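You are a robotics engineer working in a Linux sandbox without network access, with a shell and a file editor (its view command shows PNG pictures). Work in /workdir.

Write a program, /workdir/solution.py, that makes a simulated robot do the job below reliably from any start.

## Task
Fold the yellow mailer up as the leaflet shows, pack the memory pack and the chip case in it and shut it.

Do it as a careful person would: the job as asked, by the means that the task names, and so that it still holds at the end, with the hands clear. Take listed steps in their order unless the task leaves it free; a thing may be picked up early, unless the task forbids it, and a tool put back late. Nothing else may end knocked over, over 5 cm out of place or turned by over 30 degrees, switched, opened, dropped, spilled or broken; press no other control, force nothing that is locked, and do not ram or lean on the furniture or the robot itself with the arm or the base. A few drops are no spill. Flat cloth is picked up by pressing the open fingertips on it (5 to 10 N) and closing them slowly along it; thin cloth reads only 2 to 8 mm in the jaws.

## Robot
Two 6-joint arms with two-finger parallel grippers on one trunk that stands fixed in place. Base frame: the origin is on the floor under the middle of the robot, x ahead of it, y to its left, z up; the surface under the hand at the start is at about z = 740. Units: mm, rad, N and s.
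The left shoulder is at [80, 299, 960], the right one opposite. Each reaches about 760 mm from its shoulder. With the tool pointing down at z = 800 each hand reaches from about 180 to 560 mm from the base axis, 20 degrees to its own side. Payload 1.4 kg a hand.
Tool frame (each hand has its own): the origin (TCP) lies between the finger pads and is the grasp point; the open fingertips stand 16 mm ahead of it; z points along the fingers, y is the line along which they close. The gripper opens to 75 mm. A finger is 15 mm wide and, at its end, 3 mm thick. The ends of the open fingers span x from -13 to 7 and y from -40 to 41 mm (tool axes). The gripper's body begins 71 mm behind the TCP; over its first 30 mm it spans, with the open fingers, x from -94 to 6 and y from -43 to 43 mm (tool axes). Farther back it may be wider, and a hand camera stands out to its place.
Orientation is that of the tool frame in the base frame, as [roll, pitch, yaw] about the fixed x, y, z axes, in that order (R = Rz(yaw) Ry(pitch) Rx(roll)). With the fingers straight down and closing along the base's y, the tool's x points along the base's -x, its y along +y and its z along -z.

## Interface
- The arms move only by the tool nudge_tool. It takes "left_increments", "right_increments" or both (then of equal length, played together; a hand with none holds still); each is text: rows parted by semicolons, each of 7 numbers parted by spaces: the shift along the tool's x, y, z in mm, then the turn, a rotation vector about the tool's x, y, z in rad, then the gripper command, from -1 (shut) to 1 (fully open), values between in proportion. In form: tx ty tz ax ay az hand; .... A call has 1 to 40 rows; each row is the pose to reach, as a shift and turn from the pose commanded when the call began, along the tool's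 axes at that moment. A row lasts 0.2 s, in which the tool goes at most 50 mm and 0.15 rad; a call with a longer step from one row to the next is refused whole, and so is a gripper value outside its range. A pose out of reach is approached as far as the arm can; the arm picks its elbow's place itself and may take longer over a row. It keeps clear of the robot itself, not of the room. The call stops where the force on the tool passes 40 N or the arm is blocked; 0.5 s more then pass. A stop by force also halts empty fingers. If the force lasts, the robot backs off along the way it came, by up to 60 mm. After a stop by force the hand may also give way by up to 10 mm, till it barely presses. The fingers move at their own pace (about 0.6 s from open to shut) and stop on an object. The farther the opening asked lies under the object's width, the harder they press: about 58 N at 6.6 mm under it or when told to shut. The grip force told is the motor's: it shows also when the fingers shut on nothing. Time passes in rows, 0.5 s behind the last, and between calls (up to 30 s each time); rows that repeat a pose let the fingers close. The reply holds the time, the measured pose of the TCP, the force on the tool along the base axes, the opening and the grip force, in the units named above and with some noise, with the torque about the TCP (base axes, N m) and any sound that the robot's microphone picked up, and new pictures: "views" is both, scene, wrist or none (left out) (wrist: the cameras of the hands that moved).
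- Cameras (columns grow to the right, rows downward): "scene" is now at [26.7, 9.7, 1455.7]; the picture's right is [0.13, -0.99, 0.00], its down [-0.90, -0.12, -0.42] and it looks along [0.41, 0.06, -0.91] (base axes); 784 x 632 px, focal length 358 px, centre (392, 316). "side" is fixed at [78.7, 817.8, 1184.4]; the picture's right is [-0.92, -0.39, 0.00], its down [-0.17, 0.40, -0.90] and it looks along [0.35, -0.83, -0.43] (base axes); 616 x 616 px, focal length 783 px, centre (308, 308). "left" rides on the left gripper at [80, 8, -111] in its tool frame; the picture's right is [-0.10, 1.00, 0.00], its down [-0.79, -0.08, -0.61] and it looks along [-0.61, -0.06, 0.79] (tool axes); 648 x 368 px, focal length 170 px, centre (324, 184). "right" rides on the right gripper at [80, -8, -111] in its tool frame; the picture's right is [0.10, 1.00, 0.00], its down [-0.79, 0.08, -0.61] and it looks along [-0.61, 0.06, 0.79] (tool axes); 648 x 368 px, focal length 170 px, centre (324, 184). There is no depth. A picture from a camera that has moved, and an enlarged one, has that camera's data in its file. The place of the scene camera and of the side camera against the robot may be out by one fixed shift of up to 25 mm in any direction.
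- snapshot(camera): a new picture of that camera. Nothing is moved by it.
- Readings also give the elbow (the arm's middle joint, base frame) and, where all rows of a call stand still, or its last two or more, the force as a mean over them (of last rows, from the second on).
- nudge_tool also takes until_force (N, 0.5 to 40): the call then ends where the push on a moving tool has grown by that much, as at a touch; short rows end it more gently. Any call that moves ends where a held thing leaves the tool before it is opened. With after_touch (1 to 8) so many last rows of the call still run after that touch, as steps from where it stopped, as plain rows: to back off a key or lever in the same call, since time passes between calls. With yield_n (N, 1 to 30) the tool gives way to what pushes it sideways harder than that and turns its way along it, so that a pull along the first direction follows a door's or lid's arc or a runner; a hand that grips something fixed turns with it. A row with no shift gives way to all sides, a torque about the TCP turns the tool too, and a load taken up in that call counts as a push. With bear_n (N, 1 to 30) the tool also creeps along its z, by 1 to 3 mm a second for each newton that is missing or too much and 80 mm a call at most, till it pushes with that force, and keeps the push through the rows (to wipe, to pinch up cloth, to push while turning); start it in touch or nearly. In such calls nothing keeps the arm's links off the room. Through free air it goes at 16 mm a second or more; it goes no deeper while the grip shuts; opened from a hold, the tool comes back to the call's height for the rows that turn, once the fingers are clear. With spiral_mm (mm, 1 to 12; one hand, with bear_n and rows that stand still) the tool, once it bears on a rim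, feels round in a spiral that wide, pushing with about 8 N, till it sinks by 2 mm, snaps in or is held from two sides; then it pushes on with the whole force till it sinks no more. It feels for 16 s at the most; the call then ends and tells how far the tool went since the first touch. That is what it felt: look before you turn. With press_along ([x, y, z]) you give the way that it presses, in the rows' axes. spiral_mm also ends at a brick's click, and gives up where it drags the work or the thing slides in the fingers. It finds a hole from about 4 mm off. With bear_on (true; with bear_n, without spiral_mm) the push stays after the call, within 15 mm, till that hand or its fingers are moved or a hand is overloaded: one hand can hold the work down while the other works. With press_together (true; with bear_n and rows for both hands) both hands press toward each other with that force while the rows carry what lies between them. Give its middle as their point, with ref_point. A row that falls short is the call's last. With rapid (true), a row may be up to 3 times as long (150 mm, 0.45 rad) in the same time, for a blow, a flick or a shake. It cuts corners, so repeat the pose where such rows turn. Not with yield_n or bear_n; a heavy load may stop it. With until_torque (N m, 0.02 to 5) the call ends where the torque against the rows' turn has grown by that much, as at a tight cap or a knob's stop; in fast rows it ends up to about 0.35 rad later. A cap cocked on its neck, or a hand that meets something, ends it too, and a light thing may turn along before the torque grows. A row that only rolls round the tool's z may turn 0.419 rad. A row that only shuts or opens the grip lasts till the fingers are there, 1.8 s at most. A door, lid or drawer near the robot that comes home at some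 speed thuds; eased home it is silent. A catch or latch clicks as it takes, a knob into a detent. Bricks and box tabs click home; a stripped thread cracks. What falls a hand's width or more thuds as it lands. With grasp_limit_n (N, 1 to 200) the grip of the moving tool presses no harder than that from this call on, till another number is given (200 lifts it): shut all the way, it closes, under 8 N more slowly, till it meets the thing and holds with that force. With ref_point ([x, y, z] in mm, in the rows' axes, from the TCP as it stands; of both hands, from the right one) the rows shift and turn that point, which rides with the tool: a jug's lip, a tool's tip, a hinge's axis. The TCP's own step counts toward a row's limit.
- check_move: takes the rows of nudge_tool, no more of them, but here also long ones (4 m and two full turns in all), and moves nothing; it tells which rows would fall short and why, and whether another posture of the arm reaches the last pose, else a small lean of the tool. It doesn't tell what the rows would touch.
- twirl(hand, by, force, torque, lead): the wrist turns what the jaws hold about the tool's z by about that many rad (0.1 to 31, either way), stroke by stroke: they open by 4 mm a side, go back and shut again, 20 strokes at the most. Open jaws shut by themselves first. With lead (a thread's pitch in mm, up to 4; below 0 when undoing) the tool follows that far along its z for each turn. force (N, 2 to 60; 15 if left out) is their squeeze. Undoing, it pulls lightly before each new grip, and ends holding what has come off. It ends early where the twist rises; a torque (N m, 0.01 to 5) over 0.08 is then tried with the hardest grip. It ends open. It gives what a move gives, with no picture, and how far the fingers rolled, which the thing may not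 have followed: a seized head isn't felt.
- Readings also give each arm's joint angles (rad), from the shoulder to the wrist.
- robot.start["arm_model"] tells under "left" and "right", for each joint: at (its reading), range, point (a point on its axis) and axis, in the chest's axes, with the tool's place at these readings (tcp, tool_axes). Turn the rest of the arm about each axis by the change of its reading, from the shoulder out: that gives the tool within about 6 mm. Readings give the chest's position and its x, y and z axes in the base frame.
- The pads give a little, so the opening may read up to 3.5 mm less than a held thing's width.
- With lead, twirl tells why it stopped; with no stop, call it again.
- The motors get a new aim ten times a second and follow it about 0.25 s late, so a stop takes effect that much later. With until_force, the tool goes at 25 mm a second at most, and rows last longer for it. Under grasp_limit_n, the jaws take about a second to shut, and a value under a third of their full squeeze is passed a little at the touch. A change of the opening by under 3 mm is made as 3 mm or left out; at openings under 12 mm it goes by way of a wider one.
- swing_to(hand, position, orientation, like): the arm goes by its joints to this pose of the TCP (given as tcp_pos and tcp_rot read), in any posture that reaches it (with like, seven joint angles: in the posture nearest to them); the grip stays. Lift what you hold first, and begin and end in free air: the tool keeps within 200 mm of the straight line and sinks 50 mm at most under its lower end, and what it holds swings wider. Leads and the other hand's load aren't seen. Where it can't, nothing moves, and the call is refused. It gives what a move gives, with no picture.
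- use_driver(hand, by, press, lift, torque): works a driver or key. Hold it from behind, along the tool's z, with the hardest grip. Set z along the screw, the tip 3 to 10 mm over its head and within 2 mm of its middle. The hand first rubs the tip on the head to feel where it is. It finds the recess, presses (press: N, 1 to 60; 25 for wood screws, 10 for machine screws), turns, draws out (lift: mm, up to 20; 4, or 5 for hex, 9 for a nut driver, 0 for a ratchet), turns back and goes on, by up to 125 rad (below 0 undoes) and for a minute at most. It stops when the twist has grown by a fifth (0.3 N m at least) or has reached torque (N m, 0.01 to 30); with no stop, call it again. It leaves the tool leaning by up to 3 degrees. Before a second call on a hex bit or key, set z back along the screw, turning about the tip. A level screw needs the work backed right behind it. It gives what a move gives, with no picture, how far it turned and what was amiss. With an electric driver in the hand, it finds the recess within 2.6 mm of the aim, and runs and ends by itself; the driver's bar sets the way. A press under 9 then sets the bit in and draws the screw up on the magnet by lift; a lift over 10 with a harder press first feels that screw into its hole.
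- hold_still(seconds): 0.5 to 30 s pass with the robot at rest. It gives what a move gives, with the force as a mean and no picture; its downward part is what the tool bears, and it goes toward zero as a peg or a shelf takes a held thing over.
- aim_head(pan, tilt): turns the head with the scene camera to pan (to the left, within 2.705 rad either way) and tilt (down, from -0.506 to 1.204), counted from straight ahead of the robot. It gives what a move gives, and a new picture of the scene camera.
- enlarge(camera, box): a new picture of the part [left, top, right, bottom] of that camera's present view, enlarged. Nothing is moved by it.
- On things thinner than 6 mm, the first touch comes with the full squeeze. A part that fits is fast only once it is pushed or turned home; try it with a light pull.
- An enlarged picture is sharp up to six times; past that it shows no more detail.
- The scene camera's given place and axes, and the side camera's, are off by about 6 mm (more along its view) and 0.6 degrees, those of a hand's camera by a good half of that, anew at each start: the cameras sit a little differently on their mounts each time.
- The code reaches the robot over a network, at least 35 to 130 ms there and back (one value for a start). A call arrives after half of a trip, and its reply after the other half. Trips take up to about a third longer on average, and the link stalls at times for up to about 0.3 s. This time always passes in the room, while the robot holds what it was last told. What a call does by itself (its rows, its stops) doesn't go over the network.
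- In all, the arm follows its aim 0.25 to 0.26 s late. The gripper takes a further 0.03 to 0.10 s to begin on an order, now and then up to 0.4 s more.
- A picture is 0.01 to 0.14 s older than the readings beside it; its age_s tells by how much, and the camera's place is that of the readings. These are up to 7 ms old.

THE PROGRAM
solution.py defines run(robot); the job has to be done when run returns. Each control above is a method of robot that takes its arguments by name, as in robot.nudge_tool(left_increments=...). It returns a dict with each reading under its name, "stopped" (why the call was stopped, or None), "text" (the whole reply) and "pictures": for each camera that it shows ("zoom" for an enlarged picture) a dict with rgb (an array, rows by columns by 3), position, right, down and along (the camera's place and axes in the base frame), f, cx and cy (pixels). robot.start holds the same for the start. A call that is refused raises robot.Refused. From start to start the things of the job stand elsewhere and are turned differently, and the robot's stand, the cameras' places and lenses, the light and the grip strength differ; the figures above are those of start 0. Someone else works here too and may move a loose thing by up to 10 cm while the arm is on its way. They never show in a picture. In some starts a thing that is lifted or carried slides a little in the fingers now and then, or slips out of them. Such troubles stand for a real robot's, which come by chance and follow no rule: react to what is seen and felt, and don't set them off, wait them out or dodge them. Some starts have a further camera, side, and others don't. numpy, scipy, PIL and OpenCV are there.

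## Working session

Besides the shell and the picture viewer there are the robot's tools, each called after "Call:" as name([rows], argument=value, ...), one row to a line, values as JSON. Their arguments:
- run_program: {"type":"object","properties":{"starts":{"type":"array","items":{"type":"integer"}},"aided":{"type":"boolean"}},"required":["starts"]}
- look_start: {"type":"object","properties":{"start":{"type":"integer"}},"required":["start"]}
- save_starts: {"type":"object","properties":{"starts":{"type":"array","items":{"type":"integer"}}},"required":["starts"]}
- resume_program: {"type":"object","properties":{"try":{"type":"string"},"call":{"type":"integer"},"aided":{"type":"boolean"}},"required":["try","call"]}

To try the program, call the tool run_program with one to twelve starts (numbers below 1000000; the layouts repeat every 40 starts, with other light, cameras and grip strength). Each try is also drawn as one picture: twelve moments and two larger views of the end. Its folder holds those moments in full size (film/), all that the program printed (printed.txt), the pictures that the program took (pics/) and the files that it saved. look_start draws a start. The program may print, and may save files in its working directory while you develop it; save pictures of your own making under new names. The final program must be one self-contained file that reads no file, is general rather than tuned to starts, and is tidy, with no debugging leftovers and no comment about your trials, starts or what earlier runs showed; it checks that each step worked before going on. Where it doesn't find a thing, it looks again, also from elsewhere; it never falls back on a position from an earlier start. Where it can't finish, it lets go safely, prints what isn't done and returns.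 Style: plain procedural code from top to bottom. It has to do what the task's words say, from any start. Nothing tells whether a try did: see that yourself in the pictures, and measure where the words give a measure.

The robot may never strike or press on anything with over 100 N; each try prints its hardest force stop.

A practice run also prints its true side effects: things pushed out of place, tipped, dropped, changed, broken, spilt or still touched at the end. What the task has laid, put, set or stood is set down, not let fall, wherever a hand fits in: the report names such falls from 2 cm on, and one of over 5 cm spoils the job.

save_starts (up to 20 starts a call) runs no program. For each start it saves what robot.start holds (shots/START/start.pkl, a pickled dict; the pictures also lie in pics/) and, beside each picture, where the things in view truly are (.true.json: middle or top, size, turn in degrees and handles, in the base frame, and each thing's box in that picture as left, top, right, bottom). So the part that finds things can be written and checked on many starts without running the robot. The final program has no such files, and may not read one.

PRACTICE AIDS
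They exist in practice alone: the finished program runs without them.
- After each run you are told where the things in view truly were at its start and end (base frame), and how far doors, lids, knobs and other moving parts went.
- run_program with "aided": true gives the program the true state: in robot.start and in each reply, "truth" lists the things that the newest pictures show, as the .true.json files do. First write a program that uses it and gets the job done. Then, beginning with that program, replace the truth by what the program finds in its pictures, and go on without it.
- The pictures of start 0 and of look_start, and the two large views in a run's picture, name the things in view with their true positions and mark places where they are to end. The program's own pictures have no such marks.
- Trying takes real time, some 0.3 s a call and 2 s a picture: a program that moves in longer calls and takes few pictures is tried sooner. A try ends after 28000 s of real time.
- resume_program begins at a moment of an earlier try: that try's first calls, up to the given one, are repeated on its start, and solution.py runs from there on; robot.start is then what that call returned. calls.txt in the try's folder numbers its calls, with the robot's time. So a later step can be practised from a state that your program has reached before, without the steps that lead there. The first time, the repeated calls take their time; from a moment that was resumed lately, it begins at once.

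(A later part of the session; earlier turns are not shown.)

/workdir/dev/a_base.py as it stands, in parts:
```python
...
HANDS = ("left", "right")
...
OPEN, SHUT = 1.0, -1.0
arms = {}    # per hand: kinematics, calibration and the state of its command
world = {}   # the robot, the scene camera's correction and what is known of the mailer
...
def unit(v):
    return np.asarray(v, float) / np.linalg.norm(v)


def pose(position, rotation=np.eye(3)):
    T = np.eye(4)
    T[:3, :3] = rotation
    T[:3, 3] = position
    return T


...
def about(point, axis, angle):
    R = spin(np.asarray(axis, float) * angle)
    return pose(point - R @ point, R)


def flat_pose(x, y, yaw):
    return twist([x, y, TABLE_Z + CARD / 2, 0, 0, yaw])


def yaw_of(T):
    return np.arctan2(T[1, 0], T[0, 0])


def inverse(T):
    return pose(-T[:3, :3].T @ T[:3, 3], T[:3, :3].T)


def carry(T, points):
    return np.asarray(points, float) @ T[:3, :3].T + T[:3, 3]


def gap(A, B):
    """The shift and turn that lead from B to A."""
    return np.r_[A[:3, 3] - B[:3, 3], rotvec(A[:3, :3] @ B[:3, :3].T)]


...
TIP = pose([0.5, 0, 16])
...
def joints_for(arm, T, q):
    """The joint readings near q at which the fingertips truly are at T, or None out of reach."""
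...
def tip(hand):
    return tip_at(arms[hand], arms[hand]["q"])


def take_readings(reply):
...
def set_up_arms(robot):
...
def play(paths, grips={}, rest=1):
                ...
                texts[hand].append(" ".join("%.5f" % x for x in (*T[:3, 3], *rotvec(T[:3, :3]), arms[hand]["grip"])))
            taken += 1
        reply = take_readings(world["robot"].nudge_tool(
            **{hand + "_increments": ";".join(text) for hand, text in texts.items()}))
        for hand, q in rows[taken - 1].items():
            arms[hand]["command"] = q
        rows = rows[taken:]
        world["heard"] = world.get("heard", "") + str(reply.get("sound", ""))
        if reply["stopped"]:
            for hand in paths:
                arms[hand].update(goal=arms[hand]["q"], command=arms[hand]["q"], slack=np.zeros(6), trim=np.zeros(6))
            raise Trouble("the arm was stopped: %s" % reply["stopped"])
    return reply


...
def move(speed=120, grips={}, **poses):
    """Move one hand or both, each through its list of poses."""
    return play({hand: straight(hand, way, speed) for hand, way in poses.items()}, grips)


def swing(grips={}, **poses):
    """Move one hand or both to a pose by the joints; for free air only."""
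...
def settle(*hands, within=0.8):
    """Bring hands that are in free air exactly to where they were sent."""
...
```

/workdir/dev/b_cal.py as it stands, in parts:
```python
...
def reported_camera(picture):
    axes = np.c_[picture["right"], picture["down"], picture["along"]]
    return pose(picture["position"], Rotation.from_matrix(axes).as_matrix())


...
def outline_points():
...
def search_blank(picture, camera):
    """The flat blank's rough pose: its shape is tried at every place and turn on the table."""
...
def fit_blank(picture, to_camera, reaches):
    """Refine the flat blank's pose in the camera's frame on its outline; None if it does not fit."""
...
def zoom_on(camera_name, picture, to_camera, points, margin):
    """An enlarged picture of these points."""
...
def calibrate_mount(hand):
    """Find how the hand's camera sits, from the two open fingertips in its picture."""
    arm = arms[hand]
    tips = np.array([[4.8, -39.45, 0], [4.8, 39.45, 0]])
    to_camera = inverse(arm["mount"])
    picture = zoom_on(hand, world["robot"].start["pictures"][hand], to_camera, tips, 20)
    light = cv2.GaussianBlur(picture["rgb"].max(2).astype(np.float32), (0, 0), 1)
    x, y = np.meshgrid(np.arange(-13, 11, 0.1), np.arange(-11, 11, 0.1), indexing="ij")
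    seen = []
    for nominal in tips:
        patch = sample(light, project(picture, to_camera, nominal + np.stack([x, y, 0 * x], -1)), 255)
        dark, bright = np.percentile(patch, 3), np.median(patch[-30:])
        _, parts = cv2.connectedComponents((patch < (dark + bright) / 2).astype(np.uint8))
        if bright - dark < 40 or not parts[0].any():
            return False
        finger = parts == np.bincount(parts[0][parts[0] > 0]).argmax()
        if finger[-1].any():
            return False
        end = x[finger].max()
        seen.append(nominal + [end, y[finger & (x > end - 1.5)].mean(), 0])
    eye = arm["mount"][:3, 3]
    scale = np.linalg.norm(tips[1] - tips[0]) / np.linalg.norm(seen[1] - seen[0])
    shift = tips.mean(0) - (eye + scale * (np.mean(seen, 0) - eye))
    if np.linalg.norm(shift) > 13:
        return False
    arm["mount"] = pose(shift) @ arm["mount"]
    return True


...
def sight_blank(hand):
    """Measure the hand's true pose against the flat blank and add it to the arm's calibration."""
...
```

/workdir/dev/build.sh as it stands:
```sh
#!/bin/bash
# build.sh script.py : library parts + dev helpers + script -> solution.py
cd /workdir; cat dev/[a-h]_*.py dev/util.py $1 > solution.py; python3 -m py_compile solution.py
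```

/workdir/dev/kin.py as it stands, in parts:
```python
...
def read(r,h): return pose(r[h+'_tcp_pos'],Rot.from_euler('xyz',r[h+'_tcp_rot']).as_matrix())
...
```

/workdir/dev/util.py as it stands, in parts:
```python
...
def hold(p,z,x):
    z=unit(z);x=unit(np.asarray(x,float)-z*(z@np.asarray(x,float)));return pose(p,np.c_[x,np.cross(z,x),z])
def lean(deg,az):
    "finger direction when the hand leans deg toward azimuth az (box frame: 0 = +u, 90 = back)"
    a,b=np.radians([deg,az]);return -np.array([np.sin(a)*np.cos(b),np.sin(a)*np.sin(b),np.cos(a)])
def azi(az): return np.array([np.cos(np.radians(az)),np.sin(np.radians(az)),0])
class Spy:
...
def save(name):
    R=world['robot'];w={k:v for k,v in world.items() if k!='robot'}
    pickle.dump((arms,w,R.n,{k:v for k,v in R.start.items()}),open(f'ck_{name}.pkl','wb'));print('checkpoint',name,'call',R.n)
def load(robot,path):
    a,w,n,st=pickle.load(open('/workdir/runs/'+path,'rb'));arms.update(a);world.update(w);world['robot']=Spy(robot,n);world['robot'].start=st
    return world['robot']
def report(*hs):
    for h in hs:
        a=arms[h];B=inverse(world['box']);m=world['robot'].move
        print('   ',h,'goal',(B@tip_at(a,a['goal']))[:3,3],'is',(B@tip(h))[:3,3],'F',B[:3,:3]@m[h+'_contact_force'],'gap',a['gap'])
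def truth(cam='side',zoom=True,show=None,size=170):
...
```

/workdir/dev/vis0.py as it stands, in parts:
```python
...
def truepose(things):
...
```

View /tmp/m.png

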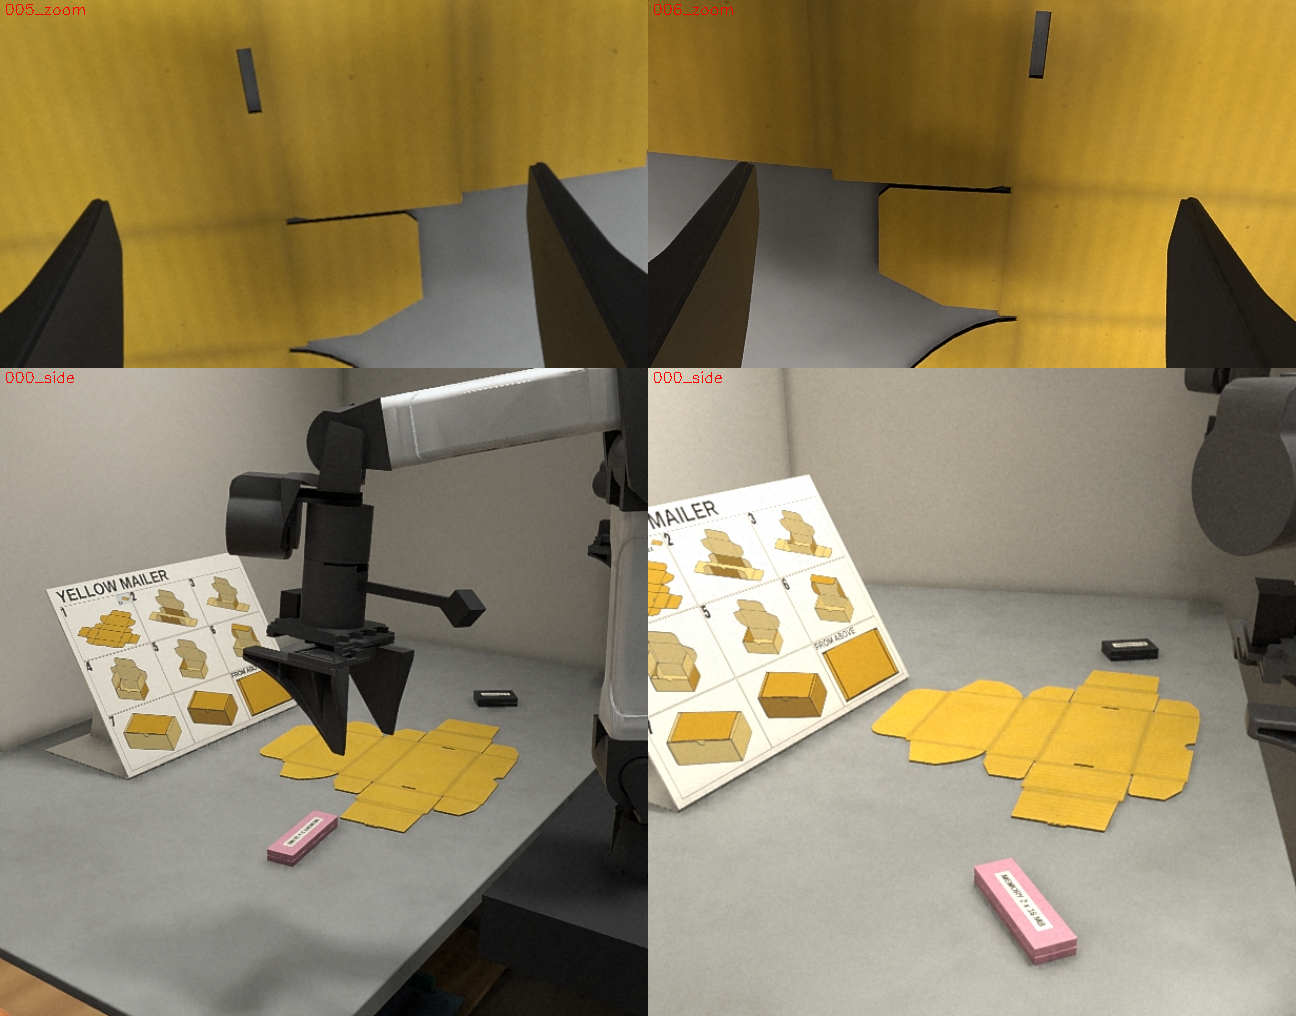

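```bash
cd /workdir; python3 - <<'E'
s=open('dev/b_cal.py').read()
s=s.replace("(patch < (dark + bright) / 2)","(patch < dark + np.clip(0.35 * (bright - dark), 18, 45))")
open('dev/b_cal.py','w').write(s)
s=open('dev/a_base.py').read()
s=s.replace('''        if reply["stopped"]:
''','''        if reply["stopped"] or "out of reach" in reply["text"]:
''')
open('dev/a_base.py','w').write(s)
E
cat >> dev/util.py <<'E'
def mirror(T): return np.diag([-1.,1,1,1])@T@np.diag([1.,-1,1,1])
def hand_pts(hand,gapmm):
    "spheres in the fingertip frame"
    s=1 if hand=='left' else -1;S=[]
    for sg in(1,-1):
        for z,x0,th in[(-1.5,-4,3),(-8,-10,3.5),(-16,-19,4.5),(-26,-28,5.5),(-36,-37,8),(-46,-47,12),(-56,-58,15),(-66,-88,18),(-75,-88,19)]:
            for x in np.linspace(x0,5.5-th/2,max(2,int((5-x0)/8)+1)): S.append((x,sg*(gapmm/2+th/2),z,th/2))
    for x in np.linspace(-78,-4,5):
        for y in(-33,-11,11,33): S.append((x,y,-97,12))
    S+=[(-44,0,-125,30),(-44,0,-150,30),(-85,0,-125,14),(88,8*s,-137,18)]+[(x,5*s,-145,7) for x in(0,20,40,60)]
    return np.array(S,float)
def spheres(hand,q,gapmm=None):
    a=arms[hand];T=np.eye(4);P=[];A=[]
    for ax,pt,an in zip(a['axes'],a['points'],q-a['at']):
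        P.append(carry(T,pt));A.append(T[:3,:3]@ax);T=T@about(pt,ax,an)
    T=T@a['tcp']@TIP
    h=hand_pts(hand,(a['grip']+1)*37.5 if gapmm is None else gapmm);S=[(*p,r) for p,r in zip(carry(T,h[:,:3]),h[:,3])]
    W=P[4]-A[4]*((P[4]-P[3])@A[4]);o=unit(P[4]-W)
    S+=[(*(W+o*55),33),(*(W+o*68),28),(*W,32),(*(W+T[:3,2]*30),30),(*P[3],38),(*((P[3]+W)/2),33)]
    S+=[(*(P[3]+(P[2]-P[3])*t+[0,0,35*t]),36) for t in np.linspace(.15,1,7)]
    return np.array(S)
def clearance(ql,qr,gl=None,gr=None):
    a=spheres('left',ql,gl);b=spheres('right',qr,gr)
    return (np.linalg.norm(a[:,None,:3]-b[None,:,:3],axis=2)-a[:,None,3]-b[None,:,3]).min()
def base_clear(h,q):
    s=spheres(h,q);d=np.maximum(np.c_[s[:,0]-BASE[0],s[:,2]-BASE[1],BASE[2]-s[:,2]],0);return (np.linalg.norm(d,axis=1)-s[:,3]).min()
BASE=(150,880,800)
E
cat > /tmp/a.py <<'E'
for f in('a_base','b_cal','util'):exec(open(f'/workdir/dev/{f}.py').read())
class R: start=pickle.load(open('shots/25/start.pkl','rb'))
set_up_arms(R);B=flat_pose(339,-37.7,np.radians(-88.5));q0=np.array([0.3, 0.6, 1.5, 0.8, 1.57, 0.0])
for u in(70,75,80,90):
    T=hold([u,-40,70],lean(35,-90),azi(-90));print(u,clearance(joints_for(arms['left'],B@mirror(T),q0),joints_for(arms['right'],B@T,q0)))
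# base plate corners by triangulation in start 0
st=pickle.load(open('shots/0/start.pkl','rb'))['pictures']
def ray(p,x,y): return p['position'],unit(p['along']+p['right']*(x-p['cx'])/p['f']+p['down']*(y-p['cy'])/p['f'])
o,d=ray(st['scene'],170,369);o2,d2=ray(st['side'],440,535)
t=np.linalg.lstsq(np.c_[d,-d2],o2-o,rcond=None)[0];print(o+d*t[0],o2+d2*t[1]);z=(o+d*t[0])[2]
o2,d2=ray(st['side'],434,580);print(o2+d2*t[1]*1.02)
E
python3 /tmp/a.py
cat > dev/x1.py <<'E'
def run(robot):
    robot=Spy(robot);set_up_arms(robot)
    D=np.diag([-1.,1,-1])
    swing(left=pose([300,420,930],D),right=pose([300,-420,930],D))
    r=robot.aim_head(pan=0,tilt=1.1);p=r['pictures']['scene'];world['scene']=p;C=reported_camera(p)
    M=search_blank(p,C)
    z=zoom_on('scene',p,inverse(C)@M,outline_points()[0],15)
    T=fit_blank(z,inverse(C)@M,(25,18,12,8,4,3,2));M=C@T
    sys.path.insert(0,'/workdir/dev');import vis0
    world['box']=B=vis0.truepose(list(robot.truth.values()));print(B[:3,3],np.degrees(yaw_of(B)))
    world['scene camera']=B@inverse(T)
    P=[([120,-20,130],0,0,-90),([130,20,90],25,0,-30),([120,-40,70],35,-70,-90),([100,60,110],20,-45,0),([150,-60,70],40,0,-90),([110,120,100],30,-60,-120),([150,0,60],40,-70,0),([100,0,120],15,0,-140),([100,0,70],45,-30,-30)]
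    for i,(p,ln,az,cam) in enumerate(P):
        T=hold(p,lean(ln,az),azi(cam))
        swing(right=B@T,left=B@mirror(T))
        if i==0: print([calibrate_mount(h) for h in HANDS],[arms[h]['mount'][:3,3] for h in HANDS])
        if i>5: report(*HANDS);settle(*HANDS);report(*HANDS)
        else: robot.hold_still(seconds=.5);take_readings(robot.last)
        for h in HANDS:
            pre=tip(h);ok=sight_blank(h)
            if ok: d=gap(arms[h]['sightings'][-1][1],pre);print(i,h,'predict err',d[:3],np.degrees(d[3:]),clearance(arms['left']['q'],arms['right']['q']))
            else: print(i,h,'FAILED')
    for h in HANDS: print(np.sqrt((arms[h]['misfit']**2).mean(0)),np.degrees(arms[h]['offsets']))
    T=hold([120,-20,100],lean(15,0),azi(-90))
    swing(right=B@T,left=B@mirror(T),grips=dict(left=SHUT,right=SHUT))
    save('cal')
    for h,f in(('left',mirror),('right',lambda T:T)):
        for u in(60,250):
            move(**{h:[B@f(hold([u,0,40],lean(0,0),azi(-90))),B@f(hold([u,0,10],lean(0,0),azi(-90)))]})
            for z in(4,0,-4,-8,-12):
                move(30,**{h:[B@f(hold([u,0,z],lean(0,0),azi(-90)))]});report(h)
            move(**{h:[B@f(hold([u,0,40],lean(0,0),azi(-90)))]})
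        move(**{h:[B@f(hold([200,0,60],lean(0,0),azi(-90)))]})
E
dev/build.sh dev/x1.py
```

```text
70 -13.582984291326554
75 -2.8693104431955803
80 7.995372887782118
90 30.010308688805424
[154.  425.4 837.2] [152.6 425.4 836.9]
[151.7 436.6 809.1]
```

Call:
run_program(starts=[25], aided=true)

```text
start 25: the program ran to its end; ended at 107 s after 82 calls; force stops 0; side effects: none; picture: runs/008_start25/film.png
truly, at the start (base frame, mm): yellow mailer middle [339.0, -38.0, 741.0], turned -89.0 degrees; memory pack middle [383.0, 314.0, 748.0], turned 81.0 degrees; yellow mailer inside top [343.0, -38.0, 743.0], turned -89.0 degrees; chip case middle [333.0, -324.0, 748.0], turned 4.0 degrees; yellow mailer right outer wall middle [342.0, -158.0, 741.0], turned to -0.0 degrees (shut 90.0, open 0.0); yellow mailer right front ear middle [262.0, -150.0, 741.0], turned to -0.0 degrees (shut 90.0, open 0.0); yellow mailer right wall top middle [343.0, -191.0, 741.0], turned to -0.0 degrees (shut 90.0, open 0.0); yellow mailer front wall middle [258.0, -40.0, 741.0], turned to 0.0 degrees (shut 90.0, open 0.0); yellow mailer left front ear middle [257.0, 70.0, 741.0], turned to -0.0 degrees (shut 90.0, open 0.0); yellow mailer right inner wall middle [344.0, -223.0, 741.0], turned to -0.0 degrees (shut 90.0, open 0.0); yellow mailer right back ear middle [421.0, -145.0, 741.0], turned to 0.0 degrees (shut 90.0, open 0.0); yellow mailer left outer wall middle [336.0, 83.0, 741.0], turned to -0.0 degrees (shut 90.0, open 0.0); yellow mailer left wall top middle [335.0, 116.0, 741.0], turned to -0.0 degrees (shut 90.0, open 0.0); yellow mailer back wall middle [420.0, -36.0, 741.0], turned to -0.0 degrees (shut 90.0, open 0.0); yellow mailer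 left inner wall middle [334.0, 148.0, 741.0], turned to -0.0 degrees (shut 90.0, open 0.0); yellow mailer left back ear middle [416.0, 74.0, 741.0], turned to 0.0 degrees (shut 90.0, open 0.0)
truly, at the end (base frame, mm): yellow mailer middle [339.0, -38.0, 742.0], turned -89.0 degrees; memory pack middle [383.0, 314.0, 748.0], turned 81.0 degrees; yellow mailer inside top [343.0, -38.0, 743.0], turned -89.0 degrees; chip case middle [333.0, -324.0, 748.0], turned 4.0 degrees; yellow mailer left inner wall middle [334.0, 148.0, 742.0], turned to -0.0 degrees (shut 90.0, open 0.0); yellow mailer right inner wall middle [344.0, -223.0, 742.0], turned to -0.0 degrees (shut 90.0, open 0.0); yellow mailer left wall top middle [335.0, 116.0, 742.0], turned to -0.0 degrees (shut 90.0, open 0.0); yellow mailer right wall top middle [343.0, -191.0, 742.0], turned to -0.0 degrees (shut 90.0, open 0.0); yellow mailer left outer wall middle [336.0, 83.0, 742.0], turned to 0.0 degrees (shut 90.0, open 0.0); yellow mailer right outer wall middle [342.0, -158.0, 742.0], turned to 0.0 degrees (shut 90.0, open 0.0); yellow mailer left back ear middle [416.0, 74.0, 742.0], turned to 0.0 degrees (shut 90.0, open 0.0); yellow mailer right back ear middle [421.0, -145.0, 742.0], turned to 0.0 degrees (shut 90.0, open 0.0); yellow mailer left front ear middle [257.0, 70.0, 742.0], turned to 0.0 degrees (shut 90.0, open 0.0); yellow mailer right front ear middle [262.0, -150.0, 742.0], turned to 0.0 degrees (shut 90.0, open 0.0); yellow mailer left lid wing middle [497.0, 67.0, 742.0], turned to 0.0 degrees (shut 90.0, open 0.0); yellow mailer right lid wing middle [502.0, -134.0, 742.0], turned to 0.0 degrees (shut 90.0, open 0.0)
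truly, parts that move: yellow mailer right outer wall turns from 90 (shut) to 0 (open) degrees: -0 at the start, -0 to -0 on the way, 0 at the end; yellow mailer right front ear turns from 90 (shut) to 0 (open) degrees: -0 at the start, -0 to -0 on the way, 0 at the end; yellow mailer right wall top turns from 90 (shut) to 0 (open) degrees: -0 at the start, -0 to -0 on the way, -0 at the end; yellow mailer front wall turns from 90 (shut) to 0 (open) degrees: 0 at the start, 0 to 0 on the way, 0 at the end; yellow mailer left front ear turns from 90 (shut) to 0 (open) degrees: -0 at the start, -0 to -0 on the way, 0 at the end; yellow mailer right inner wall turns from 90 (shut) to 0 (open) degrees: -0 at the start, -0 to -0 on the way, -0 at the end; yellow mailer right back ear turns from 90 (shut) to 0 (open) degrees: 0 at the start, 0 to 0 on the way, 0 at the end; yellow mailer left outer wall turns from 90 (shut) to 0 (open) degrees: -0 at the start, -0 to -0 on the way, 0 at the end
0.8   -0.4  119.9] F [ 3.6  4.3 -1.5] gap 74.9
    right goal [100.  -0. 120.] is [100.5  -1.4 117.4] F [-0.5 -6.3  0. ] gap 74.9
7 left predict err [-0.3 -1.1 -0.2] [ 0.1 -0.  -0.1] 111.475772406906
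7 right predict err [0.9 1.2 0.5] [-0.1 -0.3 -0. ] 111.475772406906
    left goal [-100.   -0.   70.] is [-99.9  -0.4  70.6] F [ 2.3  4.9 -3.4] gap 74.9
    right goal [100.  -0.  70.] is [101.7  -0.3  70.1] F [-0.1  5.8 -2.3] gap 74.9
    left goal [-100.   -0.   70.] is [-99.   -1.   68.2] F [-0.8  0.2  4. ] gap 74.9
    right goal [100.  -0.  70.] is [101.6   0.9  69.8] F [-1.8  3.4 -2.6] gap 74.9
8 left predict err [0.8 0.9 0.3] [-0. -0.  0.] 105.16173674106199
8 right predict err [-0.6  0.  -0.6] [-0.1  0.2 -0. ] 105.16173674106199
[0.5 0.6 0.3 0.2 0.3 0.2] [-0.5 -0.3  0.4  1.8 -1.5 -1.3]
[0.6 0.4 0.4 0.3 0.4 0.3] [-0.3 -0.4  0.7 -0.8 -0.4  1.2]
checkpoint cal call 52
    left goal [-60.  -0.   4.] is [-58.4  -0.7   5. ] F [0.9 0.9 3.7] gap 0.0
    left goal [-60.  -0.   0.] is [-58.3  -0.9   2. ] F [-0.4  0.8  5.1] gap 0.0
    left goal [-60.  -0.  -4.] is [-58.4  -0.9   1.8] F [0.2 1.5 7.5] gap 0.0
    left goal [-60.  -0.  -8.] is [-58.2  -1.1   1.5] F [-0.7  2.   8.5] gap 0.0
    left goal [-60.  -0. -12.] is [-58.2  -0.9   1.3] F [-1.   1.  11.1] gap 0.0
    left goal [-250.   -0.    4.] is [-252.8   -0.3    3.2] F [0.  0.3 2.6] gap 0.0
    left goal [-250.   -0.   -0.] is [-252.9   -1.7   -1.4] F [0.4 1.1 4.8] gap 0.0
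    left goal [-250.   -0.   -4.] is [-253.2   -1.6   -1.7] F [ 0.3 -1.5  8.2] gap 0.0
    left goal [-250.   -0.   -8.] is [-253.    -1.8   -2.2] F [-1.1 -1.4 10.3] gap 0.0
    left goal [-250.   -0.  -12.] is [-253.3   -1.7   -2.5] F [-0.4 -2.5 13.7] gap 0.0
    right goal [60. -0.  4.] is [58.7  2.   5.9] F [-0.2  0.4  2.8] gap 0.0
    right goal [60. -0.  0.] is [57.9  2.4  2.3] F [ 0.9 -0.   1.9] gap 0.0
    right goal [60. -0. -4.] is [57.8  2.8  1.6] F [ 0.4 -0.8  6.2] gap 0.0
    right goal [60. -0. -8.] is [57.8  2.8  1.4] F [ 2.  -0.9  8.4] gap 0.0
    right goal [ 60.  -0. -12.] is [57.8  2.7  1.2] F [ 1.4 -2.2 12.1] gap 0.0
    right goal [250.  -0.   4.] is [253.8   1.4   4.7] F [0.4 0.2 3. ] gap 0.0
    right goal [250.  -0.  -0.] is [254.    2.4   1.7] F [ 0.2 -0.6  2.5] gap 0.0
    right goal [250.  -0.  -4.] is [254.    2.   -1.2] F [-0.3 -0.3  6.1] gap 0.0
    right goal [250.  -0.  -8.] is [253.5   2.   -1.5] F [-0.2 -2.3  9.8] gap 0.0
    right goal [250.  -0. -12.] is [253.6   2.   -1.7] F [ 0.2 -3.9 11.9] gap 0.0
```

```bash
cd /workdir; d=$(ls -td runs/* | head -1); head -40 $d/printed.txt | cut -c1-200
```

```text
[339.  -37.7 741.4] -88.52130233717891
[True, True] [array([  80. ,    9.5, -130.1]), array([  79.4,   -6. , -129. ])]
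0 left predict err [-1.4  3.7  0.4] [-0.2  2.2 -0.9] 111.85670521531722
0 right predict err [-0.4  0.8 -0.5] [ 0.7 -0.6 -1.7] 111.85670521531722
1 left predict err [ 0.3  0.8 -1.2] [ 0.5  0.2 -0.1] 115.43007140812503
1 right predict err [-1.   0.7  0.6] [-0.4  0.4  0.3] 115.43007140812503
2 left predict err [ 1.9  1.1 -1.4] [ 0.6  0.2 -0.2] 150.46888311083887
2 right predict err [-1.2 -1.3 -0.7] [-0.5 -0.   0.1] 150.46888311083887
3 left predict err [-2.5 -1.4  0.6] [ 0.2 -0.1 -0. ] 38.62856077231305
3 right predict err [-0.4  0.2 -0.3] [-0.1  0.2  0.1] 38.62856077231305
4 left predict err [1.3 0.8 0.7] [-0.1 -0.1 -0.1] 240.49026163873108
4 right predict err [1.4 0.8 0.4] [-0.  -0.3  0.2] 240.49026163873108
5 left predict err [-0.7  2.  -0.5] [-0.1  0.1  0.1] 146.6318751558261
5 right predict err [-1.4  0.3 -1.3] [ 0.1  0.2 -0.2] 146.6318751558261
    left goal [-150.   -0.   60.] is [-148.4   -0.4   62.1] F [ 3.4  4.  -3.1] gap 74.9
    right goal [150.  -0.  60.] is [149.8  -0.5  61. ] F [-1.1  5.  -3.2] gap 74.9
    left goal [-150.   -0.   60.] is [-148.5    0.8   64. ] F [-1.3  0.5 -5.3] gap 74.9
    right goal [150.  -0.  60.] is [150.3   0.9  62.9] F [-2.8  2.7 -3.9] gap 74.9
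6 left predict err [1.3 1.3 0.3] [-0.1  0.1 -0. ] 134.92598197792702
6 right predict err [1.2 0.1 0.9] [0.2 0.1 0.1] 134.92598197792702
    left goal [-100.   -0.  120.] is [-100.6    0.9  119.6] F [-2.4 -7.1 -0.6] gap 74.9
    right goal [100.  -0. 120.] is [102.1   1.3 119.7] F [ 1.7 -5.5 -0.8] gap 74.9
    left goal [-100.   -0.  120.] is [-100.8   -0.4  119.9] F [ 3.6  4.3 -1.5] gap 74.9
    right goal [100.  -0. 120.] is [100.5  -1.4 117.4] F [-0.5 -6.3  0. ] gap 74.9
7 left predict err [-0.3 -1.1 -0.2] [ 0.1 -0.  -0.1] 111.475772406906
7 right predict err [0.9 1.2 0.5] [-0.1 -0.3 -0. ] 111.475772406906
    left goal [-100.   -0.   70.] is [-99.9  -0.4  70.6] F [ 2.3  4.9 -3.4] gap 74.9
    right goal [100.  -0.  70.] is [101.7  -0.3  70.1] F [-0.1  5.8 -2.3] gap 74.9
    left goal [-100.   -0.   70.] is [-99.   -1.   68.2] F [-0.8  0.2  4. ] gap 74.9
    right goal [100.  -0.  70.] is [101.6   0.9  69.8] F [-1.8  3.4 -2.6] gap 74.9
8 left predict err [0.8 0.9 0.3] [-0. -0.  0.] 105.16173674106199
8 right predict err [-0.6  0.  -0.6] [-0.1  0.2 -0. ] 105.16173674106199
[0.5 0.6 0.3 0.2 0.3 0.2] [-0.5 -0.3  0.4  1.8 -1.5 -1.3]
[0.6 0.4 0.4 0.3 0.4 0.3] [-0.3 -0.4  0.7 -0.8 -0.4  1.2]
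checkpoint cal call 52
    left goal [-60.  -0.   4.] is [-58.4  -0.7   5. ] F [0.9 0.9 3.7] gap 0.0
    left goal [-60.  -0.   0.] is [-58.3  -0.9   2. ] F [-0.4  0.8  5.1] gap 0.0
    left goal [-60.  -0.  -4.] is [-58.4  -0.9   1.8] F [0.2 1.5 7.5] gap 0.0
    left goal [-60.  -0.  -8.] is [-58.2  -1.1   1.5] F [-0.7  2.   8.5] gap 0.0
    left goal [-60.  -0. -12.] is [-58.2  -0.9   1.3] F [-1.   1.  11.1] gap 0.0
```

```bash
cd /workdir; sed -i 's/^BASE=.*/BASE=(153,837,795)/' dev/util.py; cat > dev/x2.py <<'E'
def run(robot):
    robot=load(robot,'008_start25/ck_cal.pkl');B=world['box']
    L=lambda p:B@hold(p,lean(20,180),azi(-90))
    move(left=[L([-65,0,40]),L([-65,0,5])]);move(30,left=[L([-65,0,-10])]);report('left')
    R=lambda v,z,ln=10:B@hold([45,v,z],lean(ln,-90),azi(0))
    move(right=[R(-122,60),R(-122,8)]);report('right')
    move(30,right=[R(-122,-3)]);report('right')
    move(20,right=[R(-110,-2)]);report('right');truth()
    move(20,right=[R(-109,4)]);report('right');truth()
    move(20,right=[R(-106,10)]);report('right');truth()
    def arc(a,r=45,off=5): a=np.radians(a);return R(-51.5-r*np.cos(a)-off*np.sin(a),r*np.sin(a)-off*np.cos(a))
    move(40,right=[arc(a) for a in(25,35,45)]);report('right');truth()
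    move(40,right=[arc(a) for a in(35,20,10)]);report('right');truth()
    move(40,right=[arc(a) for a in(25,45,60,75,90)]);report('right');truth()
    move(40,right=[arc(a) for a in(75,60,45,30)]);report('right');truth()
    robot.hold_still(seconds=10);truth()
    move(40,right=[arc(a) for a in(45,60,75,90,105,120)]);report('right');truth()
    move(40,right=[arc(a) for a in(105,90,75,60,45)]);report('right');truth()
    robot.hold_still(seconds=20);truth()
    save('a')
E
dev/build.sh dev/x2.py
```

```text
(no output)
```

Call:
resume_program(try="008_start25", call=52, aided=true)

```text
start 25: the program crashed; ended at 79 s after 3 calls; force stops 0; side effects: mailer is still touched; picture: runs/009_start25/film.png
truly, at the start (base frame, mm): yellow mailer middle [339.0, -38.0, 741.0], turned -89.0 degrees; memory pack middle [383.0, 314.0, 748.0], turned 81.0 degrees; yellow mailer inside top [343.0, -38.0, 743.0], turned -89.0 degrees; chip case middle [333.0, -324.0, 748.0], turned 4.0 degrees; yellow mailer right outer wall middle [342.0, -158.0, 741.0], turned to -0.0 degrees (shut 90.0, open 0.0); yellow mailer right front ear middle [262.0, -150.0, 741.0], turned to -0.0 degrees (shut 90.0, open 0.0); yellow mailer right wall top middle [343.0, -191.0, 741.0], turned to -0.0 degrees (shut 90.0, open 0.0); yellow mailer front wall middle [258.0, -40.0, 741.0], turned to 0.0 degrees (shut 90.0, open 0.0); yellow mailer left front ear middle [257.0, 70.0, 741.0], turned to -0.0 degrees (shut 90.0, open 0.0); yellow mailer right inner wall middle [344.0, -223.0, 741.0], turned to -0.0 degrees (shut 90.0, open 0.0); yellow mailer right back ear middle [421.0, -145.0, 741.0], turned to 0.0 degrees (shut 90.0, open 0.0); yellow mailer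 left outer wall middle [336.0, 83.0, 741.0], turned to -0.0 degrees (shut 90.0, open 0.0); yellow mailer left wall top middle [335.0, 116.0, 741.0], turned to -0.0 degrees (shut 90.0, open 0.0); yellow mailer back wall middle [420.0, -36.0, 741.0], turned to -0.0 degrees (shut 90.0, open 0.0); yellow mailer left inner wall middle [334.0, 148.0, 741.0], turned to -0.0 degrees (shut 90.0, open 0.0); yellow mailer left back ear middle [416.0, 74.0, 741.0], turned to 0.0 degrees (shut 90.0, open 0.0)
truly, at the end (base frame, mm): yellow mailer middle [339.0, -38.0, 741.0], turned -89.0 degrees; memory pack middle [383.0, 314.0, 748.0], turned 81.0 degrees; yellow mailer inside top [343.0, -38.0, 743.0], turned -89.0 degrees; chip case middle [333.0, -324.0, 748.0], turned 4.0 degrees; yellow mailer left outer wall middle [336.0, 83.0, 741.0], turned to 0.0 degrees (shut 90.0, open 0.0); yellow mailer left wall top middle [335.0, 115.0, 742.0], turned to -0.0 degrees (shut 90.0, open 0.0); yellow mailer left back ear middle [416.0, 74.0, 741.0], turned to 0.0 degrees (shut 90.0, open 0.0); yellow mailer front wall middle [258.0, -40.0, 741.0], turned to 0.0 degrees (shut 90.0, open 0.0); yellow mailer left front ear middle [257.0, 70.0, 741.0], turned to 0.0 degrees (shut 90.0, open 0.0); yellow mailer right front ear middle [262.0, -150.0, 742.0], turned to -0.0 degrees (shut 90.0, open 0.0); yellow mailer back wall middle [420.0, -36.0, 741.0], turned to 0.0 degrees (shut 90.0, open 0.0); yellow mailer left inner wall middle [334.0, 147.0, 742.0], turned to -0.0 degrees (shut 90.0, open 0.0); yellow mailer right outer wall middle [342.0, -158.0, 741.0], turned to -0.0 degrees (shut 90.0, open 0.0); yellow mailer left lid wing middle [497.0, 67.0, 742.0], turned to 0.0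 degrees (shut 90.0, open 0.0); yellow mailer lid middle [499.0, -34.0, 742.0], turned to -0.0 degrees (shut 90.0, open 0.0); yellow mailer right wall top middle [343.0, -191.0, 742.0], turned to -0.0 degrees (shut 90.0, open 0.0)
truly, parts that move: yellow mailer right outer wall turns from 90 (shut) to 0 (open) degrees: -0 at the start, -0 to -0 on the way, -0 at the end; yellow mailer right front ear turns from 90 (shut) to 0 (open) degrees: -0 at the start, -0 to -0 on the way, -0 at the end; yellow mailer right wall top turns from 90 (shut) to 0 (open) degrees: -0 at the start, -0 to -0 on the way, -0 at the end; yellow mailer front wall turns from 90 (shut) to 0 (open) degrees: 0 at the start, 0 to 0 on the way, 0 at the end; yellow mailer left front ear turns from 90 (shut) to 0 (open) degrees: -0 at the start, -0 to -0 on the way, 0 at the end; yellow mailer right inner wall turns from 90 (shut) to 0 (open) degrees: -0 at the start, -0 to -0 on the way, -0 at the end; yellow mailer right back ear turns from 90 (shut) to 0 (open) degrees: 0 at the start, 0 to 0 on the way, -0 at the end; yellow mailer left outer wall turns from 90 (shut) to 0 (open) degrees: -0 at the start, -0 to -0 on the way, 0 at the end
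    left goal [-65.  -0. -10.] is [-65.   -1.    1.4] F [-4.6 -1.4 11.8] gap 0.0
   call 55 ["right hand out of reach, approached as far as the arm can: row 23 (row 23: the arm would meet the robot's body; short by 4.0 mm and 0.0 rad)"]
Traceback (most recent call last):
  File "solution.py", line 505, in run
    move(right=[R(-122,60),R(-122,8)]);report('right')
    ~~~~^^^^^^^^^^^^^^^^^^^^^^^^^^^^^^
  File "solution.py", line 223, in move
    return play({hand: straight(hand, way, speed) for hand, way in poses.items()}, grips)
  File "solution.py", line 200, in play
    raise Trouble("the arm was stopped: %s" % reply["stopped"])
<run_path>.Trouble: the arm was stopped: None
```

```bash
cd /workdir && ls && wc -l dev/* && cat dev/a_base.py
```

```text
__pycache__
dev
pics
runs
shots
solution.py
start0
      0 dev/__pycache__
    255 dev/a_base.py
    176 dev/b_cal.py
      3 dev/build.sh
     38 dev/e1.py
     44 dev/e2.py
     37 dev/e3.py
     26 dev/kin.py
     12 dev/mont.py
     68 dev/util.py
     46 dev/vis0.py
     33 dev/x1.py
     20 dev/x2.py
    758 totalwc: dev/__pycache__: Is a directory
```

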